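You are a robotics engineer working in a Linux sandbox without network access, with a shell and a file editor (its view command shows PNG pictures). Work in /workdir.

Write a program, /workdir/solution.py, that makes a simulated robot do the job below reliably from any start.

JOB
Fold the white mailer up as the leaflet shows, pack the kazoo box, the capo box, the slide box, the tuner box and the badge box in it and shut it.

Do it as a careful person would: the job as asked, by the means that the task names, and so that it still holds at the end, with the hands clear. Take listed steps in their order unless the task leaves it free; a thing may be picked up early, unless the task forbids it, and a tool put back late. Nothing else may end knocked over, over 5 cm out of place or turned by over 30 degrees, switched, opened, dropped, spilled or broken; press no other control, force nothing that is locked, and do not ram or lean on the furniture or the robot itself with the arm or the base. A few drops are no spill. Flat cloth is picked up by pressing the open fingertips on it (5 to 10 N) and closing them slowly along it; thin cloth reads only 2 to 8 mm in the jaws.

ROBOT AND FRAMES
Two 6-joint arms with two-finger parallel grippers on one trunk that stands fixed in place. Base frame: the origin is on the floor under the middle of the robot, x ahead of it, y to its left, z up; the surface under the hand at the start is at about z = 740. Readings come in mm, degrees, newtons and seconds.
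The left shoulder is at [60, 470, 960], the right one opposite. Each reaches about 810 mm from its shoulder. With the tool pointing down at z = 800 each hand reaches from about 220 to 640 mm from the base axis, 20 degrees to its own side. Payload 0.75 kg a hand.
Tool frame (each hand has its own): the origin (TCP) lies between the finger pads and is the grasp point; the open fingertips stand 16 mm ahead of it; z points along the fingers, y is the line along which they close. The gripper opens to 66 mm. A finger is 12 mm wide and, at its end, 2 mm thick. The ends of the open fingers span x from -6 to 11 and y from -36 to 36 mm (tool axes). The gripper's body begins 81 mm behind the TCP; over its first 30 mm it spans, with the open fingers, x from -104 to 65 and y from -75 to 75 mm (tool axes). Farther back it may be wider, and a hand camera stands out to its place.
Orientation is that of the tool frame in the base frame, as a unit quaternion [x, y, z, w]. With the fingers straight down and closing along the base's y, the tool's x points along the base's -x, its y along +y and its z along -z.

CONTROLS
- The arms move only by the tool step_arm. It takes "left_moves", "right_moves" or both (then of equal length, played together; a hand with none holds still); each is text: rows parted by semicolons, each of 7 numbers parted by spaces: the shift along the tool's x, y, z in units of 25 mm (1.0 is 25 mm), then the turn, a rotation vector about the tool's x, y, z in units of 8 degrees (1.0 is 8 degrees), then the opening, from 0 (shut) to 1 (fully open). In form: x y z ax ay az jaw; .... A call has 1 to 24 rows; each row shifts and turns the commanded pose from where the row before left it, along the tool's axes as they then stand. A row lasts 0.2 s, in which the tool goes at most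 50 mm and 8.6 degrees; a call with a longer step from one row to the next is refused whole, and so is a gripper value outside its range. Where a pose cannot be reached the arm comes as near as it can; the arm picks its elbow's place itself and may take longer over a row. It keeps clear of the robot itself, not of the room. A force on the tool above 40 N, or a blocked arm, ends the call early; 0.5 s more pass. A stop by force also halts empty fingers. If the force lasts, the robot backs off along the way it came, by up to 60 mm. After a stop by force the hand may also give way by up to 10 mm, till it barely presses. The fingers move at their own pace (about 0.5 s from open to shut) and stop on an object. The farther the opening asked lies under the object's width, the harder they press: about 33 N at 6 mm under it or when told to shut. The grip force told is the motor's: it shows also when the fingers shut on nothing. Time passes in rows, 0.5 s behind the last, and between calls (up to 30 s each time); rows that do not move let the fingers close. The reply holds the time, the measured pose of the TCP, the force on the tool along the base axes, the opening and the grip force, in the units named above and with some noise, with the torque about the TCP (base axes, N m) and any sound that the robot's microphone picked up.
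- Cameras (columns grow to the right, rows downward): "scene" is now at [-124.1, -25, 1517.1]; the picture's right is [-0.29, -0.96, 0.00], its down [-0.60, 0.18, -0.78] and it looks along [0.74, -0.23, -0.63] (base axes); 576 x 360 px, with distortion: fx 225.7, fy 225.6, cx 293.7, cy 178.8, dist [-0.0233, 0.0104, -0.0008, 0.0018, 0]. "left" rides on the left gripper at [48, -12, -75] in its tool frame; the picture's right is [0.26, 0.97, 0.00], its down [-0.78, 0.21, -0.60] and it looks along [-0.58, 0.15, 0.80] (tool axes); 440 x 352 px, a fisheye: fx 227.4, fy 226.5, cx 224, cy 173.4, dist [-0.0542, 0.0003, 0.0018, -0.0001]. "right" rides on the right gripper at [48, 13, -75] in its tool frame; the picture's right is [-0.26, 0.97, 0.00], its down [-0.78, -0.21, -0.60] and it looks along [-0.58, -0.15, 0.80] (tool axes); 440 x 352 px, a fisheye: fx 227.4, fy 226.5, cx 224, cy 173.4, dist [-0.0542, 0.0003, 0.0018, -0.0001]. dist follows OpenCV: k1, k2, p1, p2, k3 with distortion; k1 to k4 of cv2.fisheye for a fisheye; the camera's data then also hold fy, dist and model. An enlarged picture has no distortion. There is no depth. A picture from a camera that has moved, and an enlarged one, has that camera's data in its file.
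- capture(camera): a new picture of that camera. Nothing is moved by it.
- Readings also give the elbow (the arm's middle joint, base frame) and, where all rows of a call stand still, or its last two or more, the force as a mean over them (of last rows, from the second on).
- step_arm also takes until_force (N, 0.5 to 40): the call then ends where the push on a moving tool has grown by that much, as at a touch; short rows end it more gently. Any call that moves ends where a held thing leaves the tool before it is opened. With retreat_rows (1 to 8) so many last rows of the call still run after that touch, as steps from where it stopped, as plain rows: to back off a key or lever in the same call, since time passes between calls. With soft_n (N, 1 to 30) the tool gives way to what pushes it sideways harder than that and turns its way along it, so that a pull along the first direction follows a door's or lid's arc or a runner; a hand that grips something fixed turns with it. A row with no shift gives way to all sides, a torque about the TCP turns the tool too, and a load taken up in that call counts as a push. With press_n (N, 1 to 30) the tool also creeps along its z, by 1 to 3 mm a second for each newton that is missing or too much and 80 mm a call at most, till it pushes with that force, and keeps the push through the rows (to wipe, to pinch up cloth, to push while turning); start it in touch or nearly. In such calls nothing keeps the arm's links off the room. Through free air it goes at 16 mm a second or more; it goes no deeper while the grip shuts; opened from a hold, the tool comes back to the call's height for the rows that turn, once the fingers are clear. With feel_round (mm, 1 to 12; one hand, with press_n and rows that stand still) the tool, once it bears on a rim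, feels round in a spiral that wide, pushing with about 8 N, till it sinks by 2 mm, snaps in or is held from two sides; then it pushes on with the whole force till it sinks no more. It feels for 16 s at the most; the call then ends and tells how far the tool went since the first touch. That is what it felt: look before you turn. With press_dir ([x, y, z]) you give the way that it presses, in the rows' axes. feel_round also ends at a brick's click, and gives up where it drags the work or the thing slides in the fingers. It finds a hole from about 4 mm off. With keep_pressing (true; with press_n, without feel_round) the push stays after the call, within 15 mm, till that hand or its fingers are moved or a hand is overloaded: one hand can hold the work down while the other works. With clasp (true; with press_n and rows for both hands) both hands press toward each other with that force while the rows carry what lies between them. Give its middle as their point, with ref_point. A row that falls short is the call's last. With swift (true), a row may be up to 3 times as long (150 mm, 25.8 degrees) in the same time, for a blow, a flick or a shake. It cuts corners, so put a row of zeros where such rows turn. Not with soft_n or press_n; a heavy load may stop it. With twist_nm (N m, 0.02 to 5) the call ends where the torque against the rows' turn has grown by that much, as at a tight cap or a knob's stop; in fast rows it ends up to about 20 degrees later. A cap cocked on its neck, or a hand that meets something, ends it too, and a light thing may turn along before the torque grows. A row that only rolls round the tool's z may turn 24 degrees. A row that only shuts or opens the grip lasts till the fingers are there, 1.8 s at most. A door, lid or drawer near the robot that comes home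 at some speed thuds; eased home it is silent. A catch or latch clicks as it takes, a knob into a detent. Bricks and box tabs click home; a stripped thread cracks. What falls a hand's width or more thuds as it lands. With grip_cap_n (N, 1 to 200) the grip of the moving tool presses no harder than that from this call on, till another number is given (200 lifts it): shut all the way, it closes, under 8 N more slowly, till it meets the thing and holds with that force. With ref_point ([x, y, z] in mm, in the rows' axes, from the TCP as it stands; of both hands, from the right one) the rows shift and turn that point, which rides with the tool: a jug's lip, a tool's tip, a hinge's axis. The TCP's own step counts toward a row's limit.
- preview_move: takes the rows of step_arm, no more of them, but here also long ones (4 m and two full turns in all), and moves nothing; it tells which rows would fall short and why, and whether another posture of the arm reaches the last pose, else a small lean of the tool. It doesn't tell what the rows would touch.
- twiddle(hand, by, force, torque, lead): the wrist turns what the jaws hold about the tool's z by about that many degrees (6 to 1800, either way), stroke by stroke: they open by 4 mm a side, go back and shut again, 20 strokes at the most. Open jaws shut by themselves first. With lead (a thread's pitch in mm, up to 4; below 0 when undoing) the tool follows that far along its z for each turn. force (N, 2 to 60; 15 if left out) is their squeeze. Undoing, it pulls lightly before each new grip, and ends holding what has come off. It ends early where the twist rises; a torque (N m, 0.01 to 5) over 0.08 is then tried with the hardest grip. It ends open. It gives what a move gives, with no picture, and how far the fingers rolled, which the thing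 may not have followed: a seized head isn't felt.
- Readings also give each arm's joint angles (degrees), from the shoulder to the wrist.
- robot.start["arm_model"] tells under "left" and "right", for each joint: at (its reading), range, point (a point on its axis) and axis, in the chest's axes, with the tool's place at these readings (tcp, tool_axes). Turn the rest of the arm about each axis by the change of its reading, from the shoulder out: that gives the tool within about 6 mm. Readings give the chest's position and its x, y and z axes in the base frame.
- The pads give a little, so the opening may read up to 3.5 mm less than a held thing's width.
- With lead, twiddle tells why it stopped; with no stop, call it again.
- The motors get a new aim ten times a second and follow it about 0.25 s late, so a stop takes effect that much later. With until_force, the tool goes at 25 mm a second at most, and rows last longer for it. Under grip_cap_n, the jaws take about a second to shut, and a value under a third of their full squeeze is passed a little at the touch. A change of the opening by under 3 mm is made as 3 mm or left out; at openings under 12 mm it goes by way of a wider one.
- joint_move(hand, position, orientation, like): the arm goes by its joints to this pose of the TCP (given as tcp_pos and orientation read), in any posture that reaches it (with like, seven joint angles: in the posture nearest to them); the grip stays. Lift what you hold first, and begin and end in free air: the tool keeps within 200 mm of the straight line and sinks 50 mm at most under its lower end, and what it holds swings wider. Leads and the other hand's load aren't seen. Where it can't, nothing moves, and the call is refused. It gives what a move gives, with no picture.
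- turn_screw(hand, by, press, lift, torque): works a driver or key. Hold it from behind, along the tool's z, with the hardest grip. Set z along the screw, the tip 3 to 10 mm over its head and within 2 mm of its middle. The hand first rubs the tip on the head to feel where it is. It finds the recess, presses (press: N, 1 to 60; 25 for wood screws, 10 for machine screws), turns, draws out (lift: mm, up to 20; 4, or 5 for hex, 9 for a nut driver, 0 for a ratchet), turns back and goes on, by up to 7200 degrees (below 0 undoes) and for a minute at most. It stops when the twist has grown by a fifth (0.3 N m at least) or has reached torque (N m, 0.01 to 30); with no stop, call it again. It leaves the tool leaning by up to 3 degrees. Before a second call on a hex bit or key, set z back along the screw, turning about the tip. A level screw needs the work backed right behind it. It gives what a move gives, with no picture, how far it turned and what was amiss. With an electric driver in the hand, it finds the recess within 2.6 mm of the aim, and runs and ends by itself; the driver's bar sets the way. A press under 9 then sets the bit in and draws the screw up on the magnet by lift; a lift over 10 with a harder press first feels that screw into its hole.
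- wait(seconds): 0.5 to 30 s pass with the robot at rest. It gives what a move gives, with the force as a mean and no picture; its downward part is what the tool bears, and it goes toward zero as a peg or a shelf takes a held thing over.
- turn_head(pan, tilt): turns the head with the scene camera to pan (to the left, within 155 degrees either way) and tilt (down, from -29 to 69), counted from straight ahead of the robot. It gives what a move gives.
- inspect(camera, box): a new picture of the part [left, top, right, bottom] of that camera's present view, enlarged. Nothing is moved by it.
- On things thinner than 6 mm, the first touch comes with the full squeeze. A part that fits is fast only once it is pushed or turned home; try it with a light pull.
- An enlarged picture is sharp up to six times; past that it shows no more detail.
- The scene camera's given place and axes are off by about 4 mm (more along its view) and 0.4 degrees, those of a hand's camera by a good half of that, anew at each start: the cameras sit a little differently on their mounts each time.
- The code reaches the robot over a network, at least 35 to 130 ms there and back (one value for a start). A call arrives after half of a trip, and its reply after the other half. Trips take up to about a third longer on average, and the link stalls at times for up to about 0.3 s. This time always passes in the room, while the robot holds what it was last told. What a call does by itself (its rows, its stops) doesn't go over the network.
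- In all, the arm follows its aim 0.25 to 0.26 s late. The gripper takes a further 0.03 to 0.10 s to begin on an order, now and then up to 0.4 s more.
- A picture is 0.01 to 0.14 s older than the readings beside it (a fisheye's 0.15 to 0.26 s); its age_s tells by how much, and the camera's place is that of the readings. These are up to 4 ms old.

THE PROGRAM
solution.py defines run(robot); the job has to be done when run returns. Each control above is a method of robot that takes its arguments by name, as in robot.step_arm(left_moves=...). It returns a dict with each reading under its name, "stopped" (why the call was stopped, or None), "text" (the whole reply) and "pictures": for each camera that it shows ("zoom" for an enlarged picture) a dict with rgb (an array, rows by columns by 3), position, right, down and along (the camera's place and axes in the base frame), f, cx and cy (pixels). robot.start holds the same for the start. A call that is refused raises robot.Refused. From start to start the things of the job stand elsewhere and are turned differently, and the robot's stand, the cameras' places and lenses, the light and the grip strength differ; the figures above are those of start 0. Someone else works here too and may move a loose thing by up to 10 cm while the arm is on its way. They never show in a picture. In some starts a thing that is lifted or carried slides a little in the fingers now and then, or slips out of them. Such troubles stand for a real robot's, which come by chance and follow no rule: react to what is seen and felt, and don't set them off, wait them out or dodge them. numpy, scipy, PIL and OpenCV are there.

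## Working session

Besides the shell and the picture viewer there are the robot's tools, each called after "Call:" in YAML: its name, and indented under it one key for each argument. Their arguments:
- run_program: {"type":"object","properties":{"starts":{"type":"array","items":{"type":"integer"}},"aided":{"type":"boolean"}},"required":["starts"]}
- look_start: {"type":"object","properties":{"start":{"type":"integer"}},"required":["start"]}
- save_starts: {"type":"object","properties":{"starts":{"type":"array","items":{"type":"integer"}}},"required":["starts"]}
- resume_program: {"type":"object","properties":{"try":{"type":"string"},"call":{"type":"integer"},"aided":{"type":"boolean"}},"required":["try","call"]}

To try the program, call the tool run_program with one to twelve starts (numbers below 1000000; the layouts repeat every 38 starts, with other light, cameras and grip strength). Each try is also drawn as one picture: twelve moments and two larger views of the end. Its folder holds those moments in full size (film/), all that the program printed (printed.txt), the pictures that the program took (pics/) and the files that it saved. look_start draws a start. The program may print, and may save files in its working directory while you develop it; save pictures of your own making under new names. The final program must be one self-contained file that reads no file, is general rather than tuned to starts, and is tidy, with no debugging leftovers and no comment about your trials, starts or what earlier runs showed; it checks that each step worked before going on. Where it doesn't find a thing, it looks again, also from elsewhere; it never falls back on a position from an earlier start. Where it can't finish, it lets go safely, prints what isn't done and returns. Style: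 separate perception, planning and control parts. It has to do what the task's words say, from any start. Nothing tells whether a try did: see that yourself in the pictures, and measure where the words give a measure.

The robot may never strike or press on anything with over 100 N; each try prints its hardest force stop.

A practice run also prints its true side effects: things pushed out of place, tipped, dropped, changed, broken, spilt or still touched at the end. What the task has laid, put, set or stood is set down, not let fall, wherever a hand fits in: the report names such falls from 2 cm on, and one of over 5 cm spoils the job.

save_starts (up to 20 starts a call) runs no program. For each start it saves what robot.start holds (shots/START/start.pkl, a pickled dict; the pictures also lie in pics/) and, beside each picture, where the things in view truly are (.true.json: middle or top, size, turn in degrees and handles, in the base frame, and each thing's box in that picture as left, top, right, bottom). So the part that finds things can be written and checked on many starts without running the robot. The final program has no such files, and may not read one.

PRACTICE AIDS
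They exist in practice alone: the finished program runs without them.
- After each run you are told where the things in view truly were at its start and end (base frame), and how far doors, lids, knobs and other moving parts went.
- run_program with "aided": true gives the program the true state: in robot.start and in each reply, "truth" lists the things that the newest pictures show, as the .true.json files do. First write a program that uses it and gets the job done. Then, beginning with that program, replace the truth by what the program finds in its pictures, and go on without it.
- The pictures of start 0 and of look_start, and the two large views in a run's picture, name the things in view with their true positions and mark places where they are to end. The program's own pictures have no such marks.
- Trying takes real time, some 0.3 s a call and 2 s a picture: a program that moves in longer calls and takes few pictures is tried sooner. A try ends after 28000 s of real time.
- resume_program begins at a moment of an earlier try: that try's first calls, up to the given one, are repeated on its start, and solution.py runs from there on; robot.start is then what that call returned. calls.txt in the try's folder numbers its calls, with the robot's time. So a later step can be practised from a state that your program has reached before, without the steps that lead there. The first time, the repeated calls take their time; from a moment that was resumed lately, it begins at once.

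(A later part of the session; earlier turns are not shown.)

```bash
cd /workdir; cat src/e2_strokes.py
```

```text
# ======================================================================================================
# Planning: the strokes of the hands, in the mailer's frame
# ======================================================================================================

AMPLE = 12.0        # leeway beyond which a place or variant is no better
LID_CREASED = 20


def leaning(angle, toward):
    """A finger direction that is turned from straight down toward a level direction."""
    return toward * sind(angle) - Z * cosd(angle)


class Stroke:
    """One hand's way of doing one thing to the mailer. It has variants, of which the first are preferred."""
    hand, variants = RIGHT, [1, -1]
    base, variant, arm = np.eye(4), None, None

    def keys(self):
        """Poses that outline the stroke."""
        raise NotImplementedError

    def merits(self, arms, room, poses):
        """The leeway of each variant for each pose of the mailer."""
        self.base, paths = np.eye(4), []
        for self.variant in self.variants:
            paths.append(self.keys())
        paths = np.array(paths)
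        grazing = apply(paths, HAND_CORNERS)[..., 2].min((1, 2)) < 2
        leeway = in_batches(lambda some: ease(arms[self.hand], room, some[:, None, None] @ paths), poses, 200)
        return np.minimum(leeway, AMPLE) - 100 * grazing - 0.4 * np.arange(len(paths)) / 2

    def bind(self, arms, room, pose):
        """Picks the best variant, and from now on gives poses in the base frame."""
        merits = self.merits(arms, room, pose[None])[0]
        self.base, self.variant, self.arm = pose, self.variants[merits.argmax()], arms[self.hand]
        return self


class Straddle(Stroke):
    """One finger pins the card inside a hinge while the other takes the panel by its edge and folds it.

    A low panel is lifted by leaning the hand with the edge stuck to the outer finger; a steep one is pushed over.
    The path is a list of (lean, opening). In a section across the hinge, u runs inward from it.
    """
    variants = [(sign, roll) for roll in (0, 8, -8, 16, -16, 24, -24) for sign in (1, -1)]
    FLAT, STEEP, LANDING_LEAN = 7, 43, -6.5

    def __init__(self, crease, angle):
        self.hinge, self.length, self.angle = hinge_frame(crease.panel), crease.length, angle
        self.flat, self.lifting = angle < self.FLAT, angle < self.STEEP
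        if self.flat:
            self.variants = self.variants[:6]
        self.pin = min(64 + self.edge(angle)[0], self.length + 9)
        if self.lifting:
            self.pin = min(self.pin - 2.5, crease.widest_pin)
            self.path = self.lifting_path(crease.first_lean if self.flat else crease.lean)
        else:
            self.path = self.pushing_path(crease.overbend)

    def edge(self, angle, face=-1):
        """The section point of the panel's free edge, on its outer (-1) or inner (1) face."""
        return np.array([-self.length * cosd(angle) + face * CARD / 2 * sind(angle),
                         CARD / 2 + self.length * sind(angle) + face * CARD / 2 * cosd(angle)])

    def lifting_path(self, last_lean):
        lean = np.arange(0, last_lean + 0.1, 1.5)
        height = max(self.length * sind(self.angle) - CARD, 0)
        u, z = self.pin + height * sind(lean), CARD / 2 + height * cosd(lean)
        along = z * sind(lean) - u * cosd(lean)
        opening = np.sqrt(np.maximum(along ** 2 - u ** 2 - z ** 2 + self.length ** 2, 0)) - along - 0.087 * height
        return list(zip(lean, np.minimum(opening, FULL_OPENING)))

    def pushing_path(self, last_angle):
        path, pin, radius = [], np.array([self.pin, CARD]), min(0.62 * self.length, 0.75 * self.pin)

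        def from_finger(point, lean):
            return (point - pin) @ [-cosd(lean), sind(lean)], (point - pin) @ [sind(lean), cosd(lean)]

        def gap(angle, lean):
            across, up = from_finger(self.edge(angle, 1), lean)
            return across + 0.087 * up

        for angle in np.arange(self.angle, last_angle + 0.1, 3.0):
            outward = -np.array([sind(angle), cosd(angle)])
            touch = np.array([-radius * cosd(angle), CARD / 2 + radius * sind(angle)]) + CARD / 2 * outward - pin
            lean = np.clip(min((angle - max(self.angle, 60)) * 0.8, atand(touch[1], -touch[0])), 0, 46)
            while angle > 120 and gap(angle, lean) < 2 and lean < 46:
                lean += 0.5
            if angle > 120 and gap(angle, lean) < 0:
                break
            across, up = from_finger(self.edge(angle), lean)
            opening = across - 0.087 * max(up, 0) if angle - lean < 95 else (
                (CARD / 2 - outward @ [self.pin, CARD / 2]) / (outward @ [-cosd(lean), sind(lean)]))
            path.append((lean, min(opening, FULL_OPENING)))
        return path

    def pad(self, opening):
        """The part of the inner finger that bears on the card."""
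        sign, roll = self.variant
        return fingertip(sign, opening) - 6 * np.sign(roll) * X

    def at(self, lean=0.0, opening=FULL_OPENING, z=1.0, back=0.0):
        sign, roll = self.variant
        R = pointing(np.zeros(3), leaning(lean, -X), sign * X)[:3, :3] @ spin(1, roll)
        return self.base @ self.hinge @ frame(R, np.array([self.pin - back, 0, z]) - R @ self.pad(opening))

    def inward(self):
        return (self.base @ self.hinge)[:3, 0]

    def on_outer_finger(self, lean):
        return self.at(lean, z=max(-2 - FULL_OPENING * sind(lean), 1))

    def start_at(self, lean):
        """Makes the path begin at the lean at which both fingers were felt to bear."""
        self.path = [(a + lean + 1.5, opening) for a, opening in self.path]

    def clear_path(self):
        """The path, as far as the arm can follow it and the gripper's body stays off the table."""
        poses = np.array([self.at(*step) for step in self.path])
        clear = (apply(poses, HAND_CORNERS)[..., 2].min(1) > TABLE + 5) & (joint_leeway(joint_path(self.arm, poses)) > -1)
        clear[:4] = True
        path = np.array(self.path)[np.logical_and.accumulate(clear)]
        return path if self.lifting else self.gradual([(0, FULL_OPENING), *path])

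    def way_back(self, path, pose, opening):
        """From where the hand has got to on the path, to the open hand nearly upright."""
        lean = atand(-self.inward() @ pose[:3, 2], -pose[2, 2])
        if self.lifting:
            steps = [(lean, d) for d in np.arange(min(opening, 65), FULL_OPENING, 3)]
            steps += [(a, FULL_OPENING) for a in np.arange(lean, 5, -5)]
        else:
            steps = [(lean, opening)] + [(a, d) for a, d in path[::-2] if d > opening]
        return self.gradual([(min(a, 45 + d / 8), d) for a, d in steps + [(steps[-1][0], FULL_OPENING)]])

    @staticmethod
    def gradual(steps):
        """More steps where the jaws would move faster than the arm can make up for."""
        return np.vstack([steps[0]] + [np.linspace(a, b, int(abs(a[1] - b[1]) / 3.5) + 2)[1:] for a, b in zip(steps, steps[1:])])

    def merits(self, arms, room, poses):
        """Close to the shoulder the joints' friction takes up much of the push that a flat panel needs."""
        reach = norm((poses @ self.hinge)[:, :2, 3] - SHOULDER[RIGHT][:2])[:, None]
        return np.minimum(super().merits(arms, room, poses), (reach - 240) / 10 if self.flat else AMPLE)

    def keys(self):
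        steps = [step for step in self.path if step[0] < 47]
        first = self.LANDING_LEAN if self.flat else 0
        return [self.at(first, z=85), self.at(first, z=4)] + [self.at(*steps[i]) for i in (len(steps) // 3, 2 * len(steps) // 3, -1)]


class EarRoll(Stroke):
    """Pinches an ear from above and swings it far in, past where it is to rest."""
    OVERBEND, RADIUS, DEPTH, WALL = 158, 42, 13, 83

    def __init__(self, side, end, angles):
        self.name, self.wall, self.side, self.end = f'{side} {end} ear', f'{side} wall', SIDES[side], -1 if end == 'front' else 1
        self.angle = angles[self.name]
        held = np.array([self.side * (156.8 - self.DEPTH / 2), self.end * (EAR_Y + self.RADIUS), CARD / 2])
        drawn = apply(folded(self.name, angles), held) - apply(folded(self.name, {**angles, self.wall: self.WALL}), held)
        self.drawn = shift(*drawn[:2])

    def at(self, angle, depth=DEPTH):
        point = np.array([self.side * (156.8 - depth), self.end * (EAR_Y + self.RADIUS), CARD / 2])
        return (self.base @ self.drawn @ folded(self.name, {self.wall: self.WALL, self.name: angle})
                @ pointing(point, -self.side * X, self.variant * Z))

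    def keys(self):
        return [self.at(self.angle, -50)] + [self.at(a) for a in np.linspace(self.angle, self.OVERBEND, 5)]


class WallGrip(Stroke):
    """Pinches a side wall from above, to hold or to move the whole mailer."""
    variants = [(sign, lean) for lean in (0, 15, -15, 30, -30) for sign in (1, -1)]
    DEPTH = 23

    def __init__(self, side, y, angle, stations, last_angle=None):
        self.name, self.side, self.y, self.angle = f'{side} wall', SIDES[side], y, angle
        self.stations, self.last_angle = stations, last_angle or angle

    def at(self, angle=None, depth=DEPTH, moved=np.eye(4)):
        sign, lean = self.variant
        point = np.array([self.side * (SIDE_X + SIDE_LENGTH - depth), self.y, CARD / 2])
        return (self.base @ moved @ folded(self.name, {self.name: self.angle if angle is None else angle})
                @ pointing(point, -self.side * X * cosd(lean) - Y * sind(lean), sign * Z))

    def keeps_off(self, card):
        """Drops the variants in which the hand's body would touch the card, and tells whether any are left."""
        clear = []
        for self.variant in self.variants:
            if (card.query(apply(self.at(), HAND_SPHERES[:, :3]))[0] > HAND_SPHERES[:, 3]).all():
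                clear.append(self.variant)
        self.variants = clear
        return bool(clear)

    def keys(self):
        last = self.at(self.last_angle, moved=self.stations[-1])
        return [shift(z=65) @ self.at(), *(self.at(moved=moved) for moved in self.stations), last, shift(z=65) @ last]


class Drag(Stroke):
    """Slides the flat blank with shut fingertips pressed on its base."""
    variants = [(heading, lean) for lean in (0, 25, -25) for heading in (0, 90, 180, 270)]

    def __init__(self, stations):
        self.stations = stations

    def at(self, moved, z):
        heading, lean = self.variant
        R = spin(2, heading)
        return self.base @ moved @ pointing(np.array([0, 70, z]), leaning(lean, R @ X), R @ Y)

    def keys(self):
        return [self.at(self.stations[0], 80), self.at(self.stations[-1], 80)] + [self.at(moved, 4) for moved in self.stations]


class FrontRoll(Stroke):
    """The shut left fingers get under the creased end, lift the front wall and push the inner wall over it.

    They push close to the top of the wall, so that the first of the two hinges there is creased the more.
    Meanwhile the right hand may slide the tray toward the left arm. Steps are (u, z, share of the slide).
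    """
    hand, variants = LEFT, [1]
    ALONG, LEAN = 78, 33
    LEAVE = [(28, 70, 1), (10, 84, 1), (-60, 120, 1)]

    def __init__(self, wall, curl, slide):
        self.slide, self.sprung_back = slide, wall > 30 and curl > 55
        if self.sprung_back:
            self.approach = [(-120, 100, 0), (-90, 40, 0), self.behind(wall - 22, 0)]
            self.lift = [self.behind(wall + share * (92 - wall), share) for share in (0, 0.25, 0.5, 0.75, 1)]
            self.turn_in = [((6, 0), [(-4, 50, 1)]), ((7, 5), [(0, 57, 1), (10, 59, 1)]), ((7, 8), [self.over(80)])]
        else:
            end_u, end_z = -53 - 61 * cosd(curl), CARD / 2 + 61 * sind(curl)
            touch = min(end_u - 5 + (end_z - 7.8) * 0.445, -100)
            self.approach = [(-135, 100, 0), (-130, 40, 0), (touch - 15, 5.5, 0)]
            self.lift = [(touch + 3, 5.5, 0), (touch + 11, 17, 0)] + self.arc(22, 82)
            self.turn_in = [((6, 2), [(0, 73, 1), (9, 74, 1), self.over(42)]), ((8, 9), [self.over(55), self.over(70)])]
        self.turn_in.append(((0, 10), [self.over(88)]))

    @staticmethod
    def arc(first, last):
        angle = np.arange(first, last + 1, 10)
        radius = np.interp(angle, [20, 32, 60], [88, 78, 71])
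        return list(zip(-radius * cosd(angle), CARD / 2 + radius * sind(angle), np.interp(angle, [32, 62, 82], [0, 0.6, 1])))

    @staticmethod
    def behind(wall, share):
        """A step at the outer face of the front wall."""
        return -42 * cosd(wall) - 6 * sind(wall), CARD / 2 + 42 * sind(wall) - 6 * cosd(wall), share

    @staticmethod
    def over(angle):
        """A step on a small circle round the top of the upright wall."""
        return 28 * sind(angle), CARD / 2 + 53 + 28 * cosd(angle), 1

    def inward(self):
        return self.base[:3, 1]

    def fine_steps(self, steps):
        return np.vstack([np.linspace(a, b, int(norm(np.subtract(a, b) * [1, 1, self.slide]) / 5) + 2)[1:]
                          for a, b in zip(steps, steps[1:])])

    def moved(self, share):
        return shift(y=-self.slide * share)

    def at(self, u, z, share):
        return (self.base @ self.moved(share) @ hinge_frame('front wall')
                @ pointing(np.array([u, -self.ALONG, z]), leaning(self.LEAN, X), Y))

    def keys(self):
        lift = self.lift[::2] if self.sprung_back else self.lift[3::2]
        return [self.at(*step) for step in self.approach + lift + [steps[-1] for _, steps in self.turn_in]]


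class TuckIn(Stroke):
    """Straddles the front wall and draws the inner wall down against it, while the outer finger backs the wall up.

    Steps are (u, z, lean, opening).
    """
    variants = [-1]
    ALONG = -66
    HOVER = [(60, 125, 15, 56), (37, 78, 3, 56)]
    LAND = [(37, 78, 3, 56), (37, 54, 3, 56), (35, 44, 2, 46), (32, 34, 1, 38), (29, 25, 0, 32)]
    DRAW = [(29, 25, 0, 32), (22, 16, 0, 25), (9, 12, 0, 9)]

    def __init__(self, slide=0):
        self.moved = shift(y=-slide)

    def at(self, u, z, lean, opening):
        return self.base @ self.moved @ hinge_frame('front wall') @ pointing(
            np.array([u, -self.ALONG, z]), leaning(lean, -X), self.variant * X, fingertip(self.variant, opening))

    def rebase(self, pose):
        self.base, self.moved = pose, np.eye(4)

    def astride(self, u, z):
        return self.at(u, z, 0, -1)

    def path(self, steps):
        """The poses and openings for one row after the other."""
        steps = np.vstack([np.linspace(a, b, 5)[1:] for a, b in zip(steps, steps[1:])])
        return [self.at(*step) for step in steps], steps[:, 3]

    def wedged(self, lean):
        """The inner fingertip at the foot of the inner wall, and the outer finger against the top of the front wall."""
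        return self.at(9, 11, lean, 9 * cosd(lean) + 44 * sind(lean))

    def keys(self):
        return [self.at(*step) for step in self.HOVER + self.DRAW[::2]] + [self.astride(14, 100), self.wedged(20)]


class TopPress(Stroke):
    """The shut fingertips press on top of the double wall, which drives its tabs home in their slots."""
    variants = [(along, lean, sign) for lean in (0, 8) for along in (0, 40, -40) for sign in (1, -1)]

    def at(self, z):
        along, lean, sign = self.variant
        return self.base @ hinge_frame('front wall') @ pointing(np.array([7, along, z]), leaning(lean, -X), sign * Y)

    def keys(self):
        return [self.at(120), self.at(52)]


class Clamp(Stroke):
    """The left hand holds the tray down by its near wall."""
    hand, variants = LEFT, [1]

    def at(self, depth, back=0):
        return self.base @ pointing(np.array([SIDE_X, -35 - back, 53.5 - depth]), leaning(42, Y), X)

    def keys(self):
        return [self.at(-70, 30), self.at(20), self.at(-40, 120)]


class EarFlatten(Stroke):
    """Sweeps a back ear flat against its side wall, so that it springs back to a right angle."""
    variants = [-1]
    OVERBEND = 184

    def __init__(self, side, angle):
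        self.side, self.name, self.wall, self.angle = SIDES[side], f'{side} back ear', f'{side} wall', angle

    def at(self, angle, up=0):
        point = apply(folded(self.name, {self.wall: 89, self.name: angle}), [self.side * 156.8, EAR_Y + 40, -8])
        return self.base @ pointing(point + up * Z, leaning(15, -Y), self.variant * X, TIP - 18 * Z)

    def keys(self):
        return [self.at(self.angle - 16, 70)] + [self.at(a) for a in np.linspace(self.angle - 16, self.OVERBEND, 3)]


class LidLift(Stroke):
    """Pinches the tuck flap and swings the lid up by it, which creases the back wall."""
    variants = [(sign, lean) for lean in (0, 15, 30, 40) for sign in (1, -1)]
    TOP, RELEASE = 95, 33

    def __init__(self, angles):
        self.flap, self.start = angles['flap'], angles['back wall']

    def at(self, angle, depth=18):
        sign, lean = self.variant
        angles = {'back wall': min(angle, 90), 'lid': max(angle - 90, 0), 'flap': self.flap - 12 * min(angle / 70, 1)}
        tension = folded('back wall', {'back wall': angle})[:3, 1] * 2 * min(angle / 20, 1)
        return self.base @ shift(*tension) @ folded('flap', angles) @ pointing(
            np.array([0, FLAP_Y + FLAP_LENGTH - depth, CARD / 2]), -X * sind(lean) - Y * cosd(lean), sign * Z)

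    def keys(self):
        return [self.at(0, -55)] + [self.at(a) for a in (0, 25, 50, 65, 78, 90, self.TOP + 3)]


class LidPush(Stroke):
    """The right fingers push the lid over from behind; in the end they part, and one of them backs up the tray.

    Steps are (back wall angle, lid angle, distance along the lid, lean of the hand, distance off the lid).
    """
    ALONG, HEEL = 12, 38
    RAISE = [(35, 2, 145, 70), (50, 4, 145, 66), (62, 6, 140, 62), (80, 8, 120, 60)]
    BEND, LOWER = [(88, 14, 70, 58), (91, 28, 60, 45)], [(92, 50, 58, 25), (91, 60, 55, 20)]

    def at(self, wall, lid, distance, lean, off=0, opening=0):
        point = apply(folded('lid', {'back wall': wall, 'lid': lid}), [self.ALONG, LID_Y + distance, -off])
        return self.base @ pointing(point, leaning(lean, -Y), self.variant * leaning(90 + lean, -Y),
                                    fingertip(self.variant, opening))

    def astride(self, lid):
        """The open hand with one fingertip on the lid and the other against the back wall."""
        distances = span(40, 70, 0.25)
        ahead = apply(folded('lid', {'back wall': 90, 'lid': lid}), grid([0], LID_Y + distances, [0])) - [0, BACK_Y + 2, self.HEEL]
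        i = np.abs(norm(ahead) - FULL_OPENING - 1).argmin()
        return self.at(90, lid, distances[i], atand(ahead[i, 2], -ahead[i, 1]), opening=FULL_OPENING)

    def felt_at(self, pose):
        """Takes the back wall to be where the rear fingertip has met it."""
        heel = apply(inverse(self.base) @ pose, fingertip(-self.variant, FULL_OPENING))
        self.base = self.base @ shift(y=heel[1] - BACK_Y - 2)

    def plan(self, wall, lid):
        """The poses of the approach, and the parts of the sweep. A creased lid is pushed at its hinge first."""
        if lid > LID_CREASED:
            wall = max(wall, 45)
            approach = [(wall, lid, 90, 60, 70), (wall, lid, 20, 60, 35), (wall, lid, 6, 60, 10)]
            sweep = [[(a, lid, 6, 60) for a in span(wall, 92, 10)], [(92, lid, 30, 45), *self.LOWER]]
        else:
            approach = [(wall, lid, 270, 70, 20), (wall, lid, 215, 70, 30), (wall, lid, 145, 70, 15)]
            sweep = [[step for step in self.RAISE if step[0] > min(wall + lid, 79)], self.BEND, self.LOWER]
        approach = [self.at(*step) for step in approach]
        return [shift(z=60) @ approach[0], *approach], [[self.at(*step) for step in part] for part in sweep]

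    def keys(self):
        approach, sweep = self.plan(30, 0)
        return approach + [part[-1] for part in sweep] + [self.astride(60), self.astride(82), shift(z=70) @ self.astride(82)]


class FlapTuck(Stroke):
    """The shut left fingers back up the tray, steer the tuck flap in behind the front wall and press the lid home.

    Steps are (lid angle, flap angle, distance down the flap).
    """
    hand, variants = LEFT, [1]
    STEER = [(60, 110, 26), (68, 112, 25), (74, 116, 24), (78, 116, 21), (82, 100, 14)]

    def point(self, y, z):
        return self.base @ pointing(np.array([LidPush.ALONG, y, z]), leaning(48, Y), X, TIP + 3 * X)

    def at(self, lid, flap, distance, off=0):
        point = apply(folded('flap', {'back wall': 90, 'lid': lid, 'flap': flap}), [LidPush.ALONG, FLAP_Y + distance, -off])
        return self.base @ pointing(point, leaning(52, Y), X, TIP + 3 * X)

    def felt_at(self, pose):
        """Takes the front wall to be where the fingertips have met it."""
        self.base = self.base @ shift(y=apply(inverse(self.base) @ pose, TIP + 3 * X)[1] - FRONT_Y + 2)

    def keys(self):
        return [self.point(-150, 110), self.point(-95, 30), self.point(-150, 50), self.at(60, 60, 26, 25),
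                self.at(*self.STEER[0]), self.at(*self.STEER[-1]), self.point(-58, 53)]


class Packing(Stroke):
    """Stands for putting things anywhere in the tray."""

    def keys(self):
        return [self.base @ pointing(np.array([x, y, z]), -Z, self.variant * X)
                for x, y in ((-68, 5), (62, -32), (62, 38)) for z in (9, 85)]
```

```bash
cd /workdir; cat src/f_control.py src/g1_job.py src/g4_run.py
```

```text
# ======================================================================================================
# Control: moving the soft arms
# ======================================================================================================

class Arm:
    """What an arm is meant to do, and the command that makes its soft joints do it."""

    def __init__(self, hand, reply):
        self.hand = hand
        self.kinematics, self.camera_seat, self.camera_white = Kinematics(hand), np.eye(4), None
        self.opening = FULL_OPENING
        self.push, self.push_at = np.zeros(3), TIP
        self.rest_at(read_joints(reply, hand))
        self.sent = self.command(self.goal)

    def rest_at(self, q):
        self.goal, self.heading, self.trim = q, np.zeros(6), np.zeros(6)

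    def command(self, q):
        """Leads the wanted posture by the joints' sag and dead band, and by the give that makes the push."""
        point = apply(tool_pose(self.hand, q), self.push_at)
        give = SAG * gravity_torques(self.hand, q) - joint_torques(self.hand, q, point, self.push) / STIFFNESS
        return q - give + self.heading * (DEAD_BAND + DEAD_BAND_PER_LOAD * np.abs(give)) + self.trim

    def advance(self, q):
        self.heading = np.clip(self.heading + (q - self.goal) / 0.12, -1, 1)
        self.goal = q
        return self.command(q)

    def rows_needed(self, command):
        step = inverse(tool_pose(self.hand, self.sent)) @ tool_pose(self.hand, command)
        return int(max(norm(step[:3, 3]) / 46, norm(turn_vector(step)) / 8)) + 1

    def row(self, command, opening):
        step = inverse(tool_pose(self.hand, self.sent)) @ tool_pose(self.hand, command)
        self.sent, self.opening = command, float(np.clip(opening, 0, FULL_OPENING))
        return ' '.join(f'{v:.5f}' for v in (*step[:3, 3] / 25, *turn_vector(step) / 8, self.opening / FULL_OPENING))


class Rig:
    """The robot, moved in true poses."""
    ROWS_PER_CALL = 24

    def __init__(self, robot):
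        self.robot, self.reply = robot, robot.start
        self.arms = {hand: Arm(hand, robot.start) for hand in SIDE}
        self.clicks = 0

    def call(self, name, **arguments):
        try:
            reply = getattr(self.robot, name)(**arguments)
        except self.robot.Refused as refusal:
            raise Setback(f'{name} was refused: {refusal}') from refusal
        if 'left_tcp_pos' in reply:
            self.reply = reply
        self.clicks += str(reply.get('heard') or '').count('click')
        return reply

    def picture(self, camera, box=None):
        if box is None:
            return self.call('capture', camera=camera)['pictures'][camera]
        return self.call('inspect', camera=camera, box=[int(v) for v in box])['pictures']['zoom']

    def hand_shot(self, hand):
        """A picture from a hand's camera, with the camera's pose as calibrated."""
        shot = Shot(self.picture(hand))
        shot.pose = self.pose(hand) @ inverse(read_pose(self.reply, hand)) @ shot.pose @ self.arms[hand].camera_seat
        return shot

    def joints(self, hand):
        return read_joints(self.reply, hand)

    def pose(self, hand):
        return self.arms[hand].kinematics.pose(self.joints(hand))

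    def goal(self, hand):
        return self.arms[hand].kinematics.pose(self.arms[hand].goal)

    def opening(self, hand):
        return self.reply[hand + '_opening']

    def anchor(self, hand):
        """Makes the robot's commanded pose known again, after a stop has changed it."""
        arm = self.arms[hand]
        arm.push = np.zeros(3)
        arm.rest_at(self.joints(hand))
        arm.sent = arm.command(arm.goal)
        pose = tool_pose(hand, arm.sent)
        try:
            self.call('joint_move', hand=hand, position=pose[:3, 3].tolist(), like=np.insert(arm.sent, 2, 0).tolist(),
                      orientation=Rotation.from_matrix(pose[:3, :3]).as_quat().tolist())
        except Setback:
            arm.sent = arm.goal

    def play(self, paths, openings=None, **options):
        """Plays joint paths of one or both hands together; openings gives each hand's at every step."""
        count = max(len(path) for path in paths.values())
        paths = {hand: list(path) + [path[-1]] * (count - len(path)) for hand, path in paths.items()}
        openings = {hand: np.broadcast_to((openings or {}).get(hand, self.arms[hand].opening), count) for hand in paths}
        for hand, path in paths.items():
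            if not (joint_leeway(np.array(path)) > -8).all() or np.abs(np.diff([self.arms[hand].goal, *path], axis=0)).max() > 90:
                raise Setback(f'the {hand} arm cannot follow the path')
        rows, steps = {hand: [] for hand in paths}, []
        for i in range(count):
            moves = {hand: (self.arms[hand].sent, self.arms[hand].advance(path[i])) for hand, path in paths.items()}
            parts = max(self.arms[hand].rows_needed(end) for hand, (_, end) in moves.items())
            for hand, (start, end) in moves.items():
                rows[hand] += [self.arms[hand].row(q, openings[hand][i]) for q in np.linspace(start, end, parts + 1)[1:]]
            steps += [i] * parts
        for first in range(0, len(steps), self.ROWS_PER_CALL):
            moves = {hand + '_moves': ';'.join(rows[hand][first:first + self.ROWS_PER_CALL]) for hand in paths}
            reply = self.call('step_arm', **moves, **options)
            trouble = reply['stopped'] or ('out of reach' in reply['text'] and 'out of reach')
            if not trouble:
                continue
            pushes = {hand: self.arms[hand].push for hand in paths}
            for hand in paths:
                self.anchor(hand)
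            if 'left the tool' not in trouble:
                raise Setback(trouble[:90])
            row = re.search(r'row (\d+)', trouble)
            done = min(steps[min(first + (int(row.group(1)) if row else 1), len(steps) - 1)], count - 1)
            for hand in paths:
                self.arms[hand].push = pushes[hand]
            return self.play({hand: path[done:] for hand, path in paths.items()},
                             {hand: values[done:] for hand, values in openings.items()}, **options)

    def follow(self, hand, poses, opening=None, **options):
        """One row for each pose."""
        self.play({hand: self.arms[hand].kinematics.joints(np.array(poses))},
                  None if opening is None else {hand: opening}, **options)

    def follow_both(self, poses):
        self.play({hand: self.arms[hand].kinematics.joints(np.array(poses[hand])) for hand in poses})

    def line(self, hand, *goals, step=12, angle=6, opening=None):
        """Straight lines through the goals, at most step mm and angle degrees a row."""
        self.follow(hand, glide(self.goal(hand), goals, step, angle), opening)

    def lines(self, goals, step):
        """Both hands along straight lines, leaving and arriving together."""
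        count = max(len(glide(self.goal(hand), [goal], step)) for hand, goal in goals.items())
        paths = {}
        for hand, goal in goals.items():
            arm = self.arms[hand]
            paths[hand] = np.linspace(arm.goal, arm.kinematics.joints(goal), count + 1)[1:]
        self.play(paths)

    def grip(self, hand, opening, force=None, rows=3):
        cap = {} if force is None else {'grip_cap_n': force}
        self.play({hand: [self.arms[hand].goal] * rows}, {hand: opening}, **cap)

    def bear(self, hand, force, at=TIP, sideways=0):
        """From the next move on, the hand presses down with this force."""
        self.arms[hand].push, self.arms[hand].push_at = sideways - force * Z, at

    def touch_down(self, hand, force, at):
        """Presses down till the motors tell of this force, and takes the height reached for the goal.

        Returns how far that lies above the former goal, and the push that keeps up the force there.
        """
        arm, push = self.arms[hand], 0.0
        for _ in range(7):
            lack = force - self.reply[hand + '_contact_force'][2]
            if lack < 2.5:
                break
            push += min(0.8 * lack, 11)
            self.bear(hand, push, at)
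            self.play({hand: [arm.goal]})
        tips = [fingertip(side, self.opening(hand)) for side in (1, -1)]
        rise = apply(self.pose(hand), tips)[:, 2].min() - apply(self.goal(hand), tips)[:, 2].min()
        arm.goal = arm.kinematics.joints(shift(z=rise) @ self.goal(hand))
        push = np.clip(push + rise / compliance(hand, arm.goal, at), force - 9, force + 1)
        self.bear(hand, push, at)
        return rise, push

    def settle(self, hand, tries=2):
        """Corrects what the joints still lack of their goal."""
        arm = self.arms[hand]
        for _ in range(tries):
            miss = inverse(self.goal(hand)) @ self.pose(hand)
            if norm(apply(miss, TIP) - TIP) < 1.2 and norm(turn_vector(miss)) < 0.6:
                return
            lack = arm.goal - self.joints(hand)
            lack[np.abs(lack) < 0.06] = 0
            arm.trim = arm.trim + 0.7 * lack * (lack * arm.heading > 0.9 * np.abs(lack))
            arm.heading = np.where(lack != 0, np.sign(lack), arm.heading)
            self.play({hand: [arm.goal]})
# ======================================================================================================
# The job: getting to know the scene, and moving about in it
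# ======================================================================================================

class Workshop:
    """The robot together with all that is known of the scene."""
    HEAD_POSES = ((-12, 50), (-30, 55), (8, 55))
    CALIBRATION_VIEWS = 14

    def __init__(self, robot):
        self.rig = Rig(robot)
        self.room, self.survey = Room(), None
        self.scene, self.correction, self.white = None, np.eye(4), None
        self.mailer, self.doubt, self.boxes = None, Doubt(), {}

    def kinematics(self):
        return {hand: arm.kinematics for hand, arm in self.rig.arms.items()}

    def zoom(self, points, border=8):
        """An enlarged scene picture that holds all the points."""
        pixels = self.scene.project(np.array(points))
        low, high = pixels.min(0) - border, pixels.max(0) + border
        half = np.minimum(max(*((high - low) / self.scene.size), 1 / 6), 1) * (self.scene.size - 1) / 2
        middle = np.clip((low + high) / 2, half, self.scene.size - 1 - half)
        return Shot(self.rig.picture('scene', np.r_[middle - half, middle + half]), self.correction)

    def obstacles(self, hand):
        """Points on the mailer, on the boxes and on the other arm."""
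        other = self.rig.arms[OTHER[hand]]
        centres, radii = other.kinematics.spheres(other.goal, other.opening)
        skin = centres[:, None] + radii[:, None, None] * unit(grid(*[(-1, 0, 1)] * 3))
        card = [apply(self.mailer.pose, shell(self.mailer.angles))] if self.mailer else []
        return np.vstack([skin.reshape(-1, 3), *card, *(box.skin() for box in self.boxes.values())])

    def travel(self, hand, pose, opening=None, load=0):
        """Takes a hand through free air to a pose; load is how far what it holds stands out."""
        arm = self.rig.arms[hand]
        goal = arm.kinematics.joints(pose)
        if joint_leeway(goal) < -5:
            raise Setback(f'the {hand} hand cannot reach its next pose')
        width = max(self.rig.opening(hand), opening or 0)
        path = plan_travel(arm.kinematics, self.room, arm.goal, goal, width, self.obstacles(hand), load)
        arm.trim, arm.push = np.zeros(6), np.zeros(3)
        self.rig.play({hand: path}, None if opening is None else {hand: opening})

    def reach(self, hand, pose, opening):
        """Travels to a pose over the mailer, and after a long way makes sure that it still lies there."""
        distance, before = norm((self.rig.goal(hand) - pose)[:3, 3]), self.mailer.pose
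        self.travel(hand, pose, opening)
        if distance > 80:
            self.look()
            drift = self.mailer.pose @ inverse(before)
            if norm((drift @ pose - pose)[:3, 3]) > 4 or norm(turn_vector(drift)) > 2:
                raise Setback('the mailer has been moved')

    def let_go(self):
        """Opens the hands, draws them out of whatever they are in, and parks them."""
        rig = self.rig
        for hand, arm in rig.arms.items():
            pose = rig.goal(hand)
            if apply(pose, TIP)[2] < TABLE + 75:
                with contextlib.suppress(Setback):
                    rig.bear(hand, 0)
                    rig.grip(hand, FULL_OPENING if rig.opening(hand) > 1 else 0, rows=4)
                    rig.line(hand, shift(z=25) @ pose @ shift(z=-60), step=8)
        for hand in SIDE:
            with contextlib.suppress(Setback):
                self.park(hand)

    def park(self, *hands):
        for hand in hands:
            if norm((self.rig.goal(hand) - PARKED[hand])[:3, 3]) > 40:
                self.travel(hand, PARKED[hand])

    def look_around(self):
        """Finds the blank, the table and what stands on it."""
        for hand in SIDE:
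            self.rig.anchor(hand)
            self.rig.line(hand, shift(290 - self.rig.goal(hand)[0, 3], -60 * SIDE[hand], 30) @ self.rig.goal(hand), step=30)
        self.park(RIGHT, LEFT)
        for pan, tilt in self.HEAD_POSES:
            self.rig.call('turn_head', pan=pan, tilt=tilt)
            self.rig.call('wait', seconds=1)
            self.correction = np.eye(4)
            self.scene = Shot(self.rig.picture('scene'))
            place, fit = find_blank(self.scene)
            if fit < 0.35:
                continue
            place, self.correction, share = level_scene_camera(self.zoom(apply(lying(place), BLANK_RIM)), place)
            if share > 0.5:
                break
        else:
            raise GiveUp('the flat mailer was not found')
        self.scene = Shot(self.scene.picture, self.correction)
        self.mailer = Mailer(place)
        self.white = card_white(self.scene, self.mailer)
        overview = self.zoom(grid((200, 900), (-950, 500), [TABLE]).tolist() + [[1000, -200, 1050]], 0)
        self.survey = survey_table(overview, self.mailer.pose)
        self.room = Room(self.survey)

    def calibrate(self, hand):
        """Learns where an arm's tool really is, from views of the flat blank. Tells whether that worked."""
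        rig, arm, blank = self.rig, self.rig.arms[hand], self.mailer
        mount = inverse(read_pose(rig.robot.start, hand)) @ stated_pose(rig.robot.start['pictures'][hand])
        calibration = ArmCalibration(hand, blank)
        for q in plan_calibration(arm.kinematics, self.room, blank.pose, mount, self.CALIBRATION_VIEWS):
            with contextlib.suppress(Setback):
                self.travel(hand, arm.kinematics.pose(q), FULL_OPENING)
                rig.call('wait', seconds=0.5)
                shot = Shot(rig.picture(hand))
                calibration.add(shot, rig.joints(hand), inverse(read_pose(rig.reply, hand)) @ shot.pose)
        self.park(hand)
        self.look()
        if apart(self.mailer.place, blank.place) > 5 or not calibration.is_sound():
            return False
        arm.kinematics, arm.camera_seat = calibration.kinematics, nudge(calibration.x[9:15])
        arm.camera_white = calibration.white()
        return True

    def prepare(self):
        self.look_around()
        for hand in (RIGHT, LEFT):
            if not any(self.calibrate(hand) for _ in range(3)):
                raise GiveUp(f'the {hand} arm could not be calibrated')

    def expect(self, angles=None, place=None, slack=12, vague=False):
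        """Notes what an action should have done to the mailer, for the next look to check."""
        self.doubt.note(self.mailer, angles or {}, slack, vague)
        self.mailer = Mailer(self.mailer.place if place is None else place, {**self.mailer.angles, **(angles or {})})

    def view(self, shot):
        """A scene picture prepared for fitting, with the robot masked."""
        parts = [arm.kinematics.silhouette(self.rig.joints(hand), self.rig.opening(hand)) for hand, arm in self.rig.arms.items()]
        return CardView(shot, self.white, [np.concatenate(each) for each in zip(*parts)])

    def hand_view(self, hand, of_card=False):
        """A picture from a hand's camera prepared for fitting, with the fingers masked."""
        shot, arm = self.rig.hand_shot(hand), self.rig.arms[hand]
        fingers = finger_spheres(self.rig.opening(hand))
        return CardView(shot, card_white(shot, self.mailer) if of_card else arm.camera_white,
                        (apply(self.rig.pose(hand), fingers[:, :3]), fingers[:, 3] + 8))

    def mailer_shots(self, mailer):
        """A picture of the tray and one of the lid, wide enough for panels that have not gone where they should."""
        states = [{**mailer.angles, **changes} for changes in
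                  ({}, self.doubt.former, {name: mailer.angles[name] / 2 for name in self.doubt.former})]
        parts = [[name for name in PANELS if ('back wall' in lineage(name)) == of_lid] for of_lid in (False, True)]
        return [self.zoom(np.vstack([apply(mailer.pose @ folded(name, angles), FACE_SAMPLES[name])
                                     for name in names for angles in states]), 4) for names in parts]

    def look(self):
        """Updates the mailer from pictures. Tells whether they showed well what has been worked on."""
        fit = MailerFit(self.mailer, self.doubt, LATCHED if self.rig.clicks >= TABS else ())
        fit.solve([self.view(shot) for shot in self.mailer_shots(fit.mailer)])
        found = fit.found()
        if not found:
            fit.search(self.view(self.zoom(apply(self.mailer.pose, shell(self.mailer.angles, rims_only=True)), 26)))
        if not found or not fit.framed():
            fit.solve([self.view(shot) for shot in self.mailer_shots(fit.mailer)])
        if not fit.found():
            raise Setback('the mailer is not to be seen')
        self.mailer, clear = fit.mailer, fit.clear()
        self.doubt = Doubt(former={} if clear else self.doubt.former)
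        return clear

    def look_well(self):
        """Looks with empty hands, which get out of the way if they hide too much."""
        with contextlib.suppress(Setback):
            if self.look():
                return
        self.park(LEFT, RIGHT)
        self.look()
        self.doubt = Doubt()

    def look_from_hand(self, name, former):
        """Measures one hinge from above, for a panel whose edge rises along the head's line of sight."""
        fit = MailerFit(self.mailer, Doubt(former={name: former}), set(NAMES) - {name})
        fit.solve_angles(self.hand_view(RIGHT, of_card=True))
        fits, seen, _ = (values[NAMES.index(name)] for values in fit.support())
        if fits > 0.3 and seen > 40:
            self.mailer = Mailer(self.mailer.place, fit.mailer.angles)
# ======================================================================================================
# The job: what comes next, and what to do when it goes wrong
# ======================================================================================================

class Job(Packer):
    """Works through the agenda, always going by what the pictures show to be done."""
    MOST_SETBACKS, MOST_ROUNDS = 7, 160

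    def __init__(self, robot):
        super().__init__(robot)
        self.planner, self.setbacks, self.moves = None, 0, 0

    def is_done(self, step):
        bend, rolled = self.mailer.bend, self.mailer.bend('front wall') > 80
        if step in ('front wall', 'latch'):
            return self.rig.clicks >= TABS or rolled and (step == 'front wall' or self.latch_presses >= 3)
        if step == 'packing':
            return len(self.packed) == len(ITEMS)
        if step == 'lid':
            return bend('lid') >= LID_SHUT and bend('flap') >= FLAP_TUCKED
        if step == 'back wall':
            return bend(step) >= BACK_WALL_CREASED or bend('lid') > LID_CREASED
        if step in LID_PARTS and bend('back wall') > 10 or step not in LID_PARTS and rolled:
            return True
        return bend(step) >= self.wanted[step] - 9 * (step in self.finished)

    def open_steps(self):
        steps = [step for step in AGENDA if not self.is_done(step)]
        self.finished = set(AGENDA) - set(steps)
        return steps

    def take_step(self, steps):
        """Does the next step, or brings the mailer to a place where it can be done."""
        choices = [step for step in steps if STAGE.get(step, step) == STAGE.get(steps[0], steps[0])]
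        self.room = self.planner.room(steps[0])
        step, move = self.planner.choose(choices, self.mailer, self.moves)
        self.moves = self.moves + 1 if move else 0
        if move:
            return self.move_mailer(move)
        attempt = step, self.mailer.place
        try:
            self.do(step)
        except Setback:
            self.planner.failures.append(attempt)
            raise
        self.setbacks = 0

    def do(self, step):
        if step in CREASES:
            self.fold(step)
        elif step.endswith('ear'):
            self.fold_ear(step)
        else:
            {'front wall': self.roll_front_wall, 'latch': self.latch, 'back wall': self.raise_back_wall,
             'packing': self.pack_next, 'lid': self.close_lid}[step]()

    def recover(self):
        """Lets go and looks at everything anew."""
        self.let_go()
        self.expect(slack=15, vague=True)
        self.look_well()

    def carry_out(self):
        self.prepare()
        self.planner, troubled = StationPlanner(self.kinematics(), self.survey), False
        for _ in range(self.MOST_ROUNDS):
            try:
                if troubled:
                    self.recover()
                steps, troubled = self.open_steps(), False
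                if not steps:
                    return
                self.take_step(steps)
            except Setback as setback:
                print(f'Setback: {setback}.')
                self.setbacks, troubled = self.setbacks + 1, True
                if self.setbacks > self.MOST_SETBACKS:
                    raise GiveUp('one attempt after the other has failed') from setback
        raise GiveUp('too many attempts')


def run(robot):
    job = Job(robot)
    try:
        job.carry_out()
        print('The mailer is folded, packed and shut.')
    except (GiveUp, Setback) as reason:
        print(f'Stopping: {reason}. Not done: {", ".join(step for step in AGENDA if step not in job.finished)}.')
    job.let_go()
```

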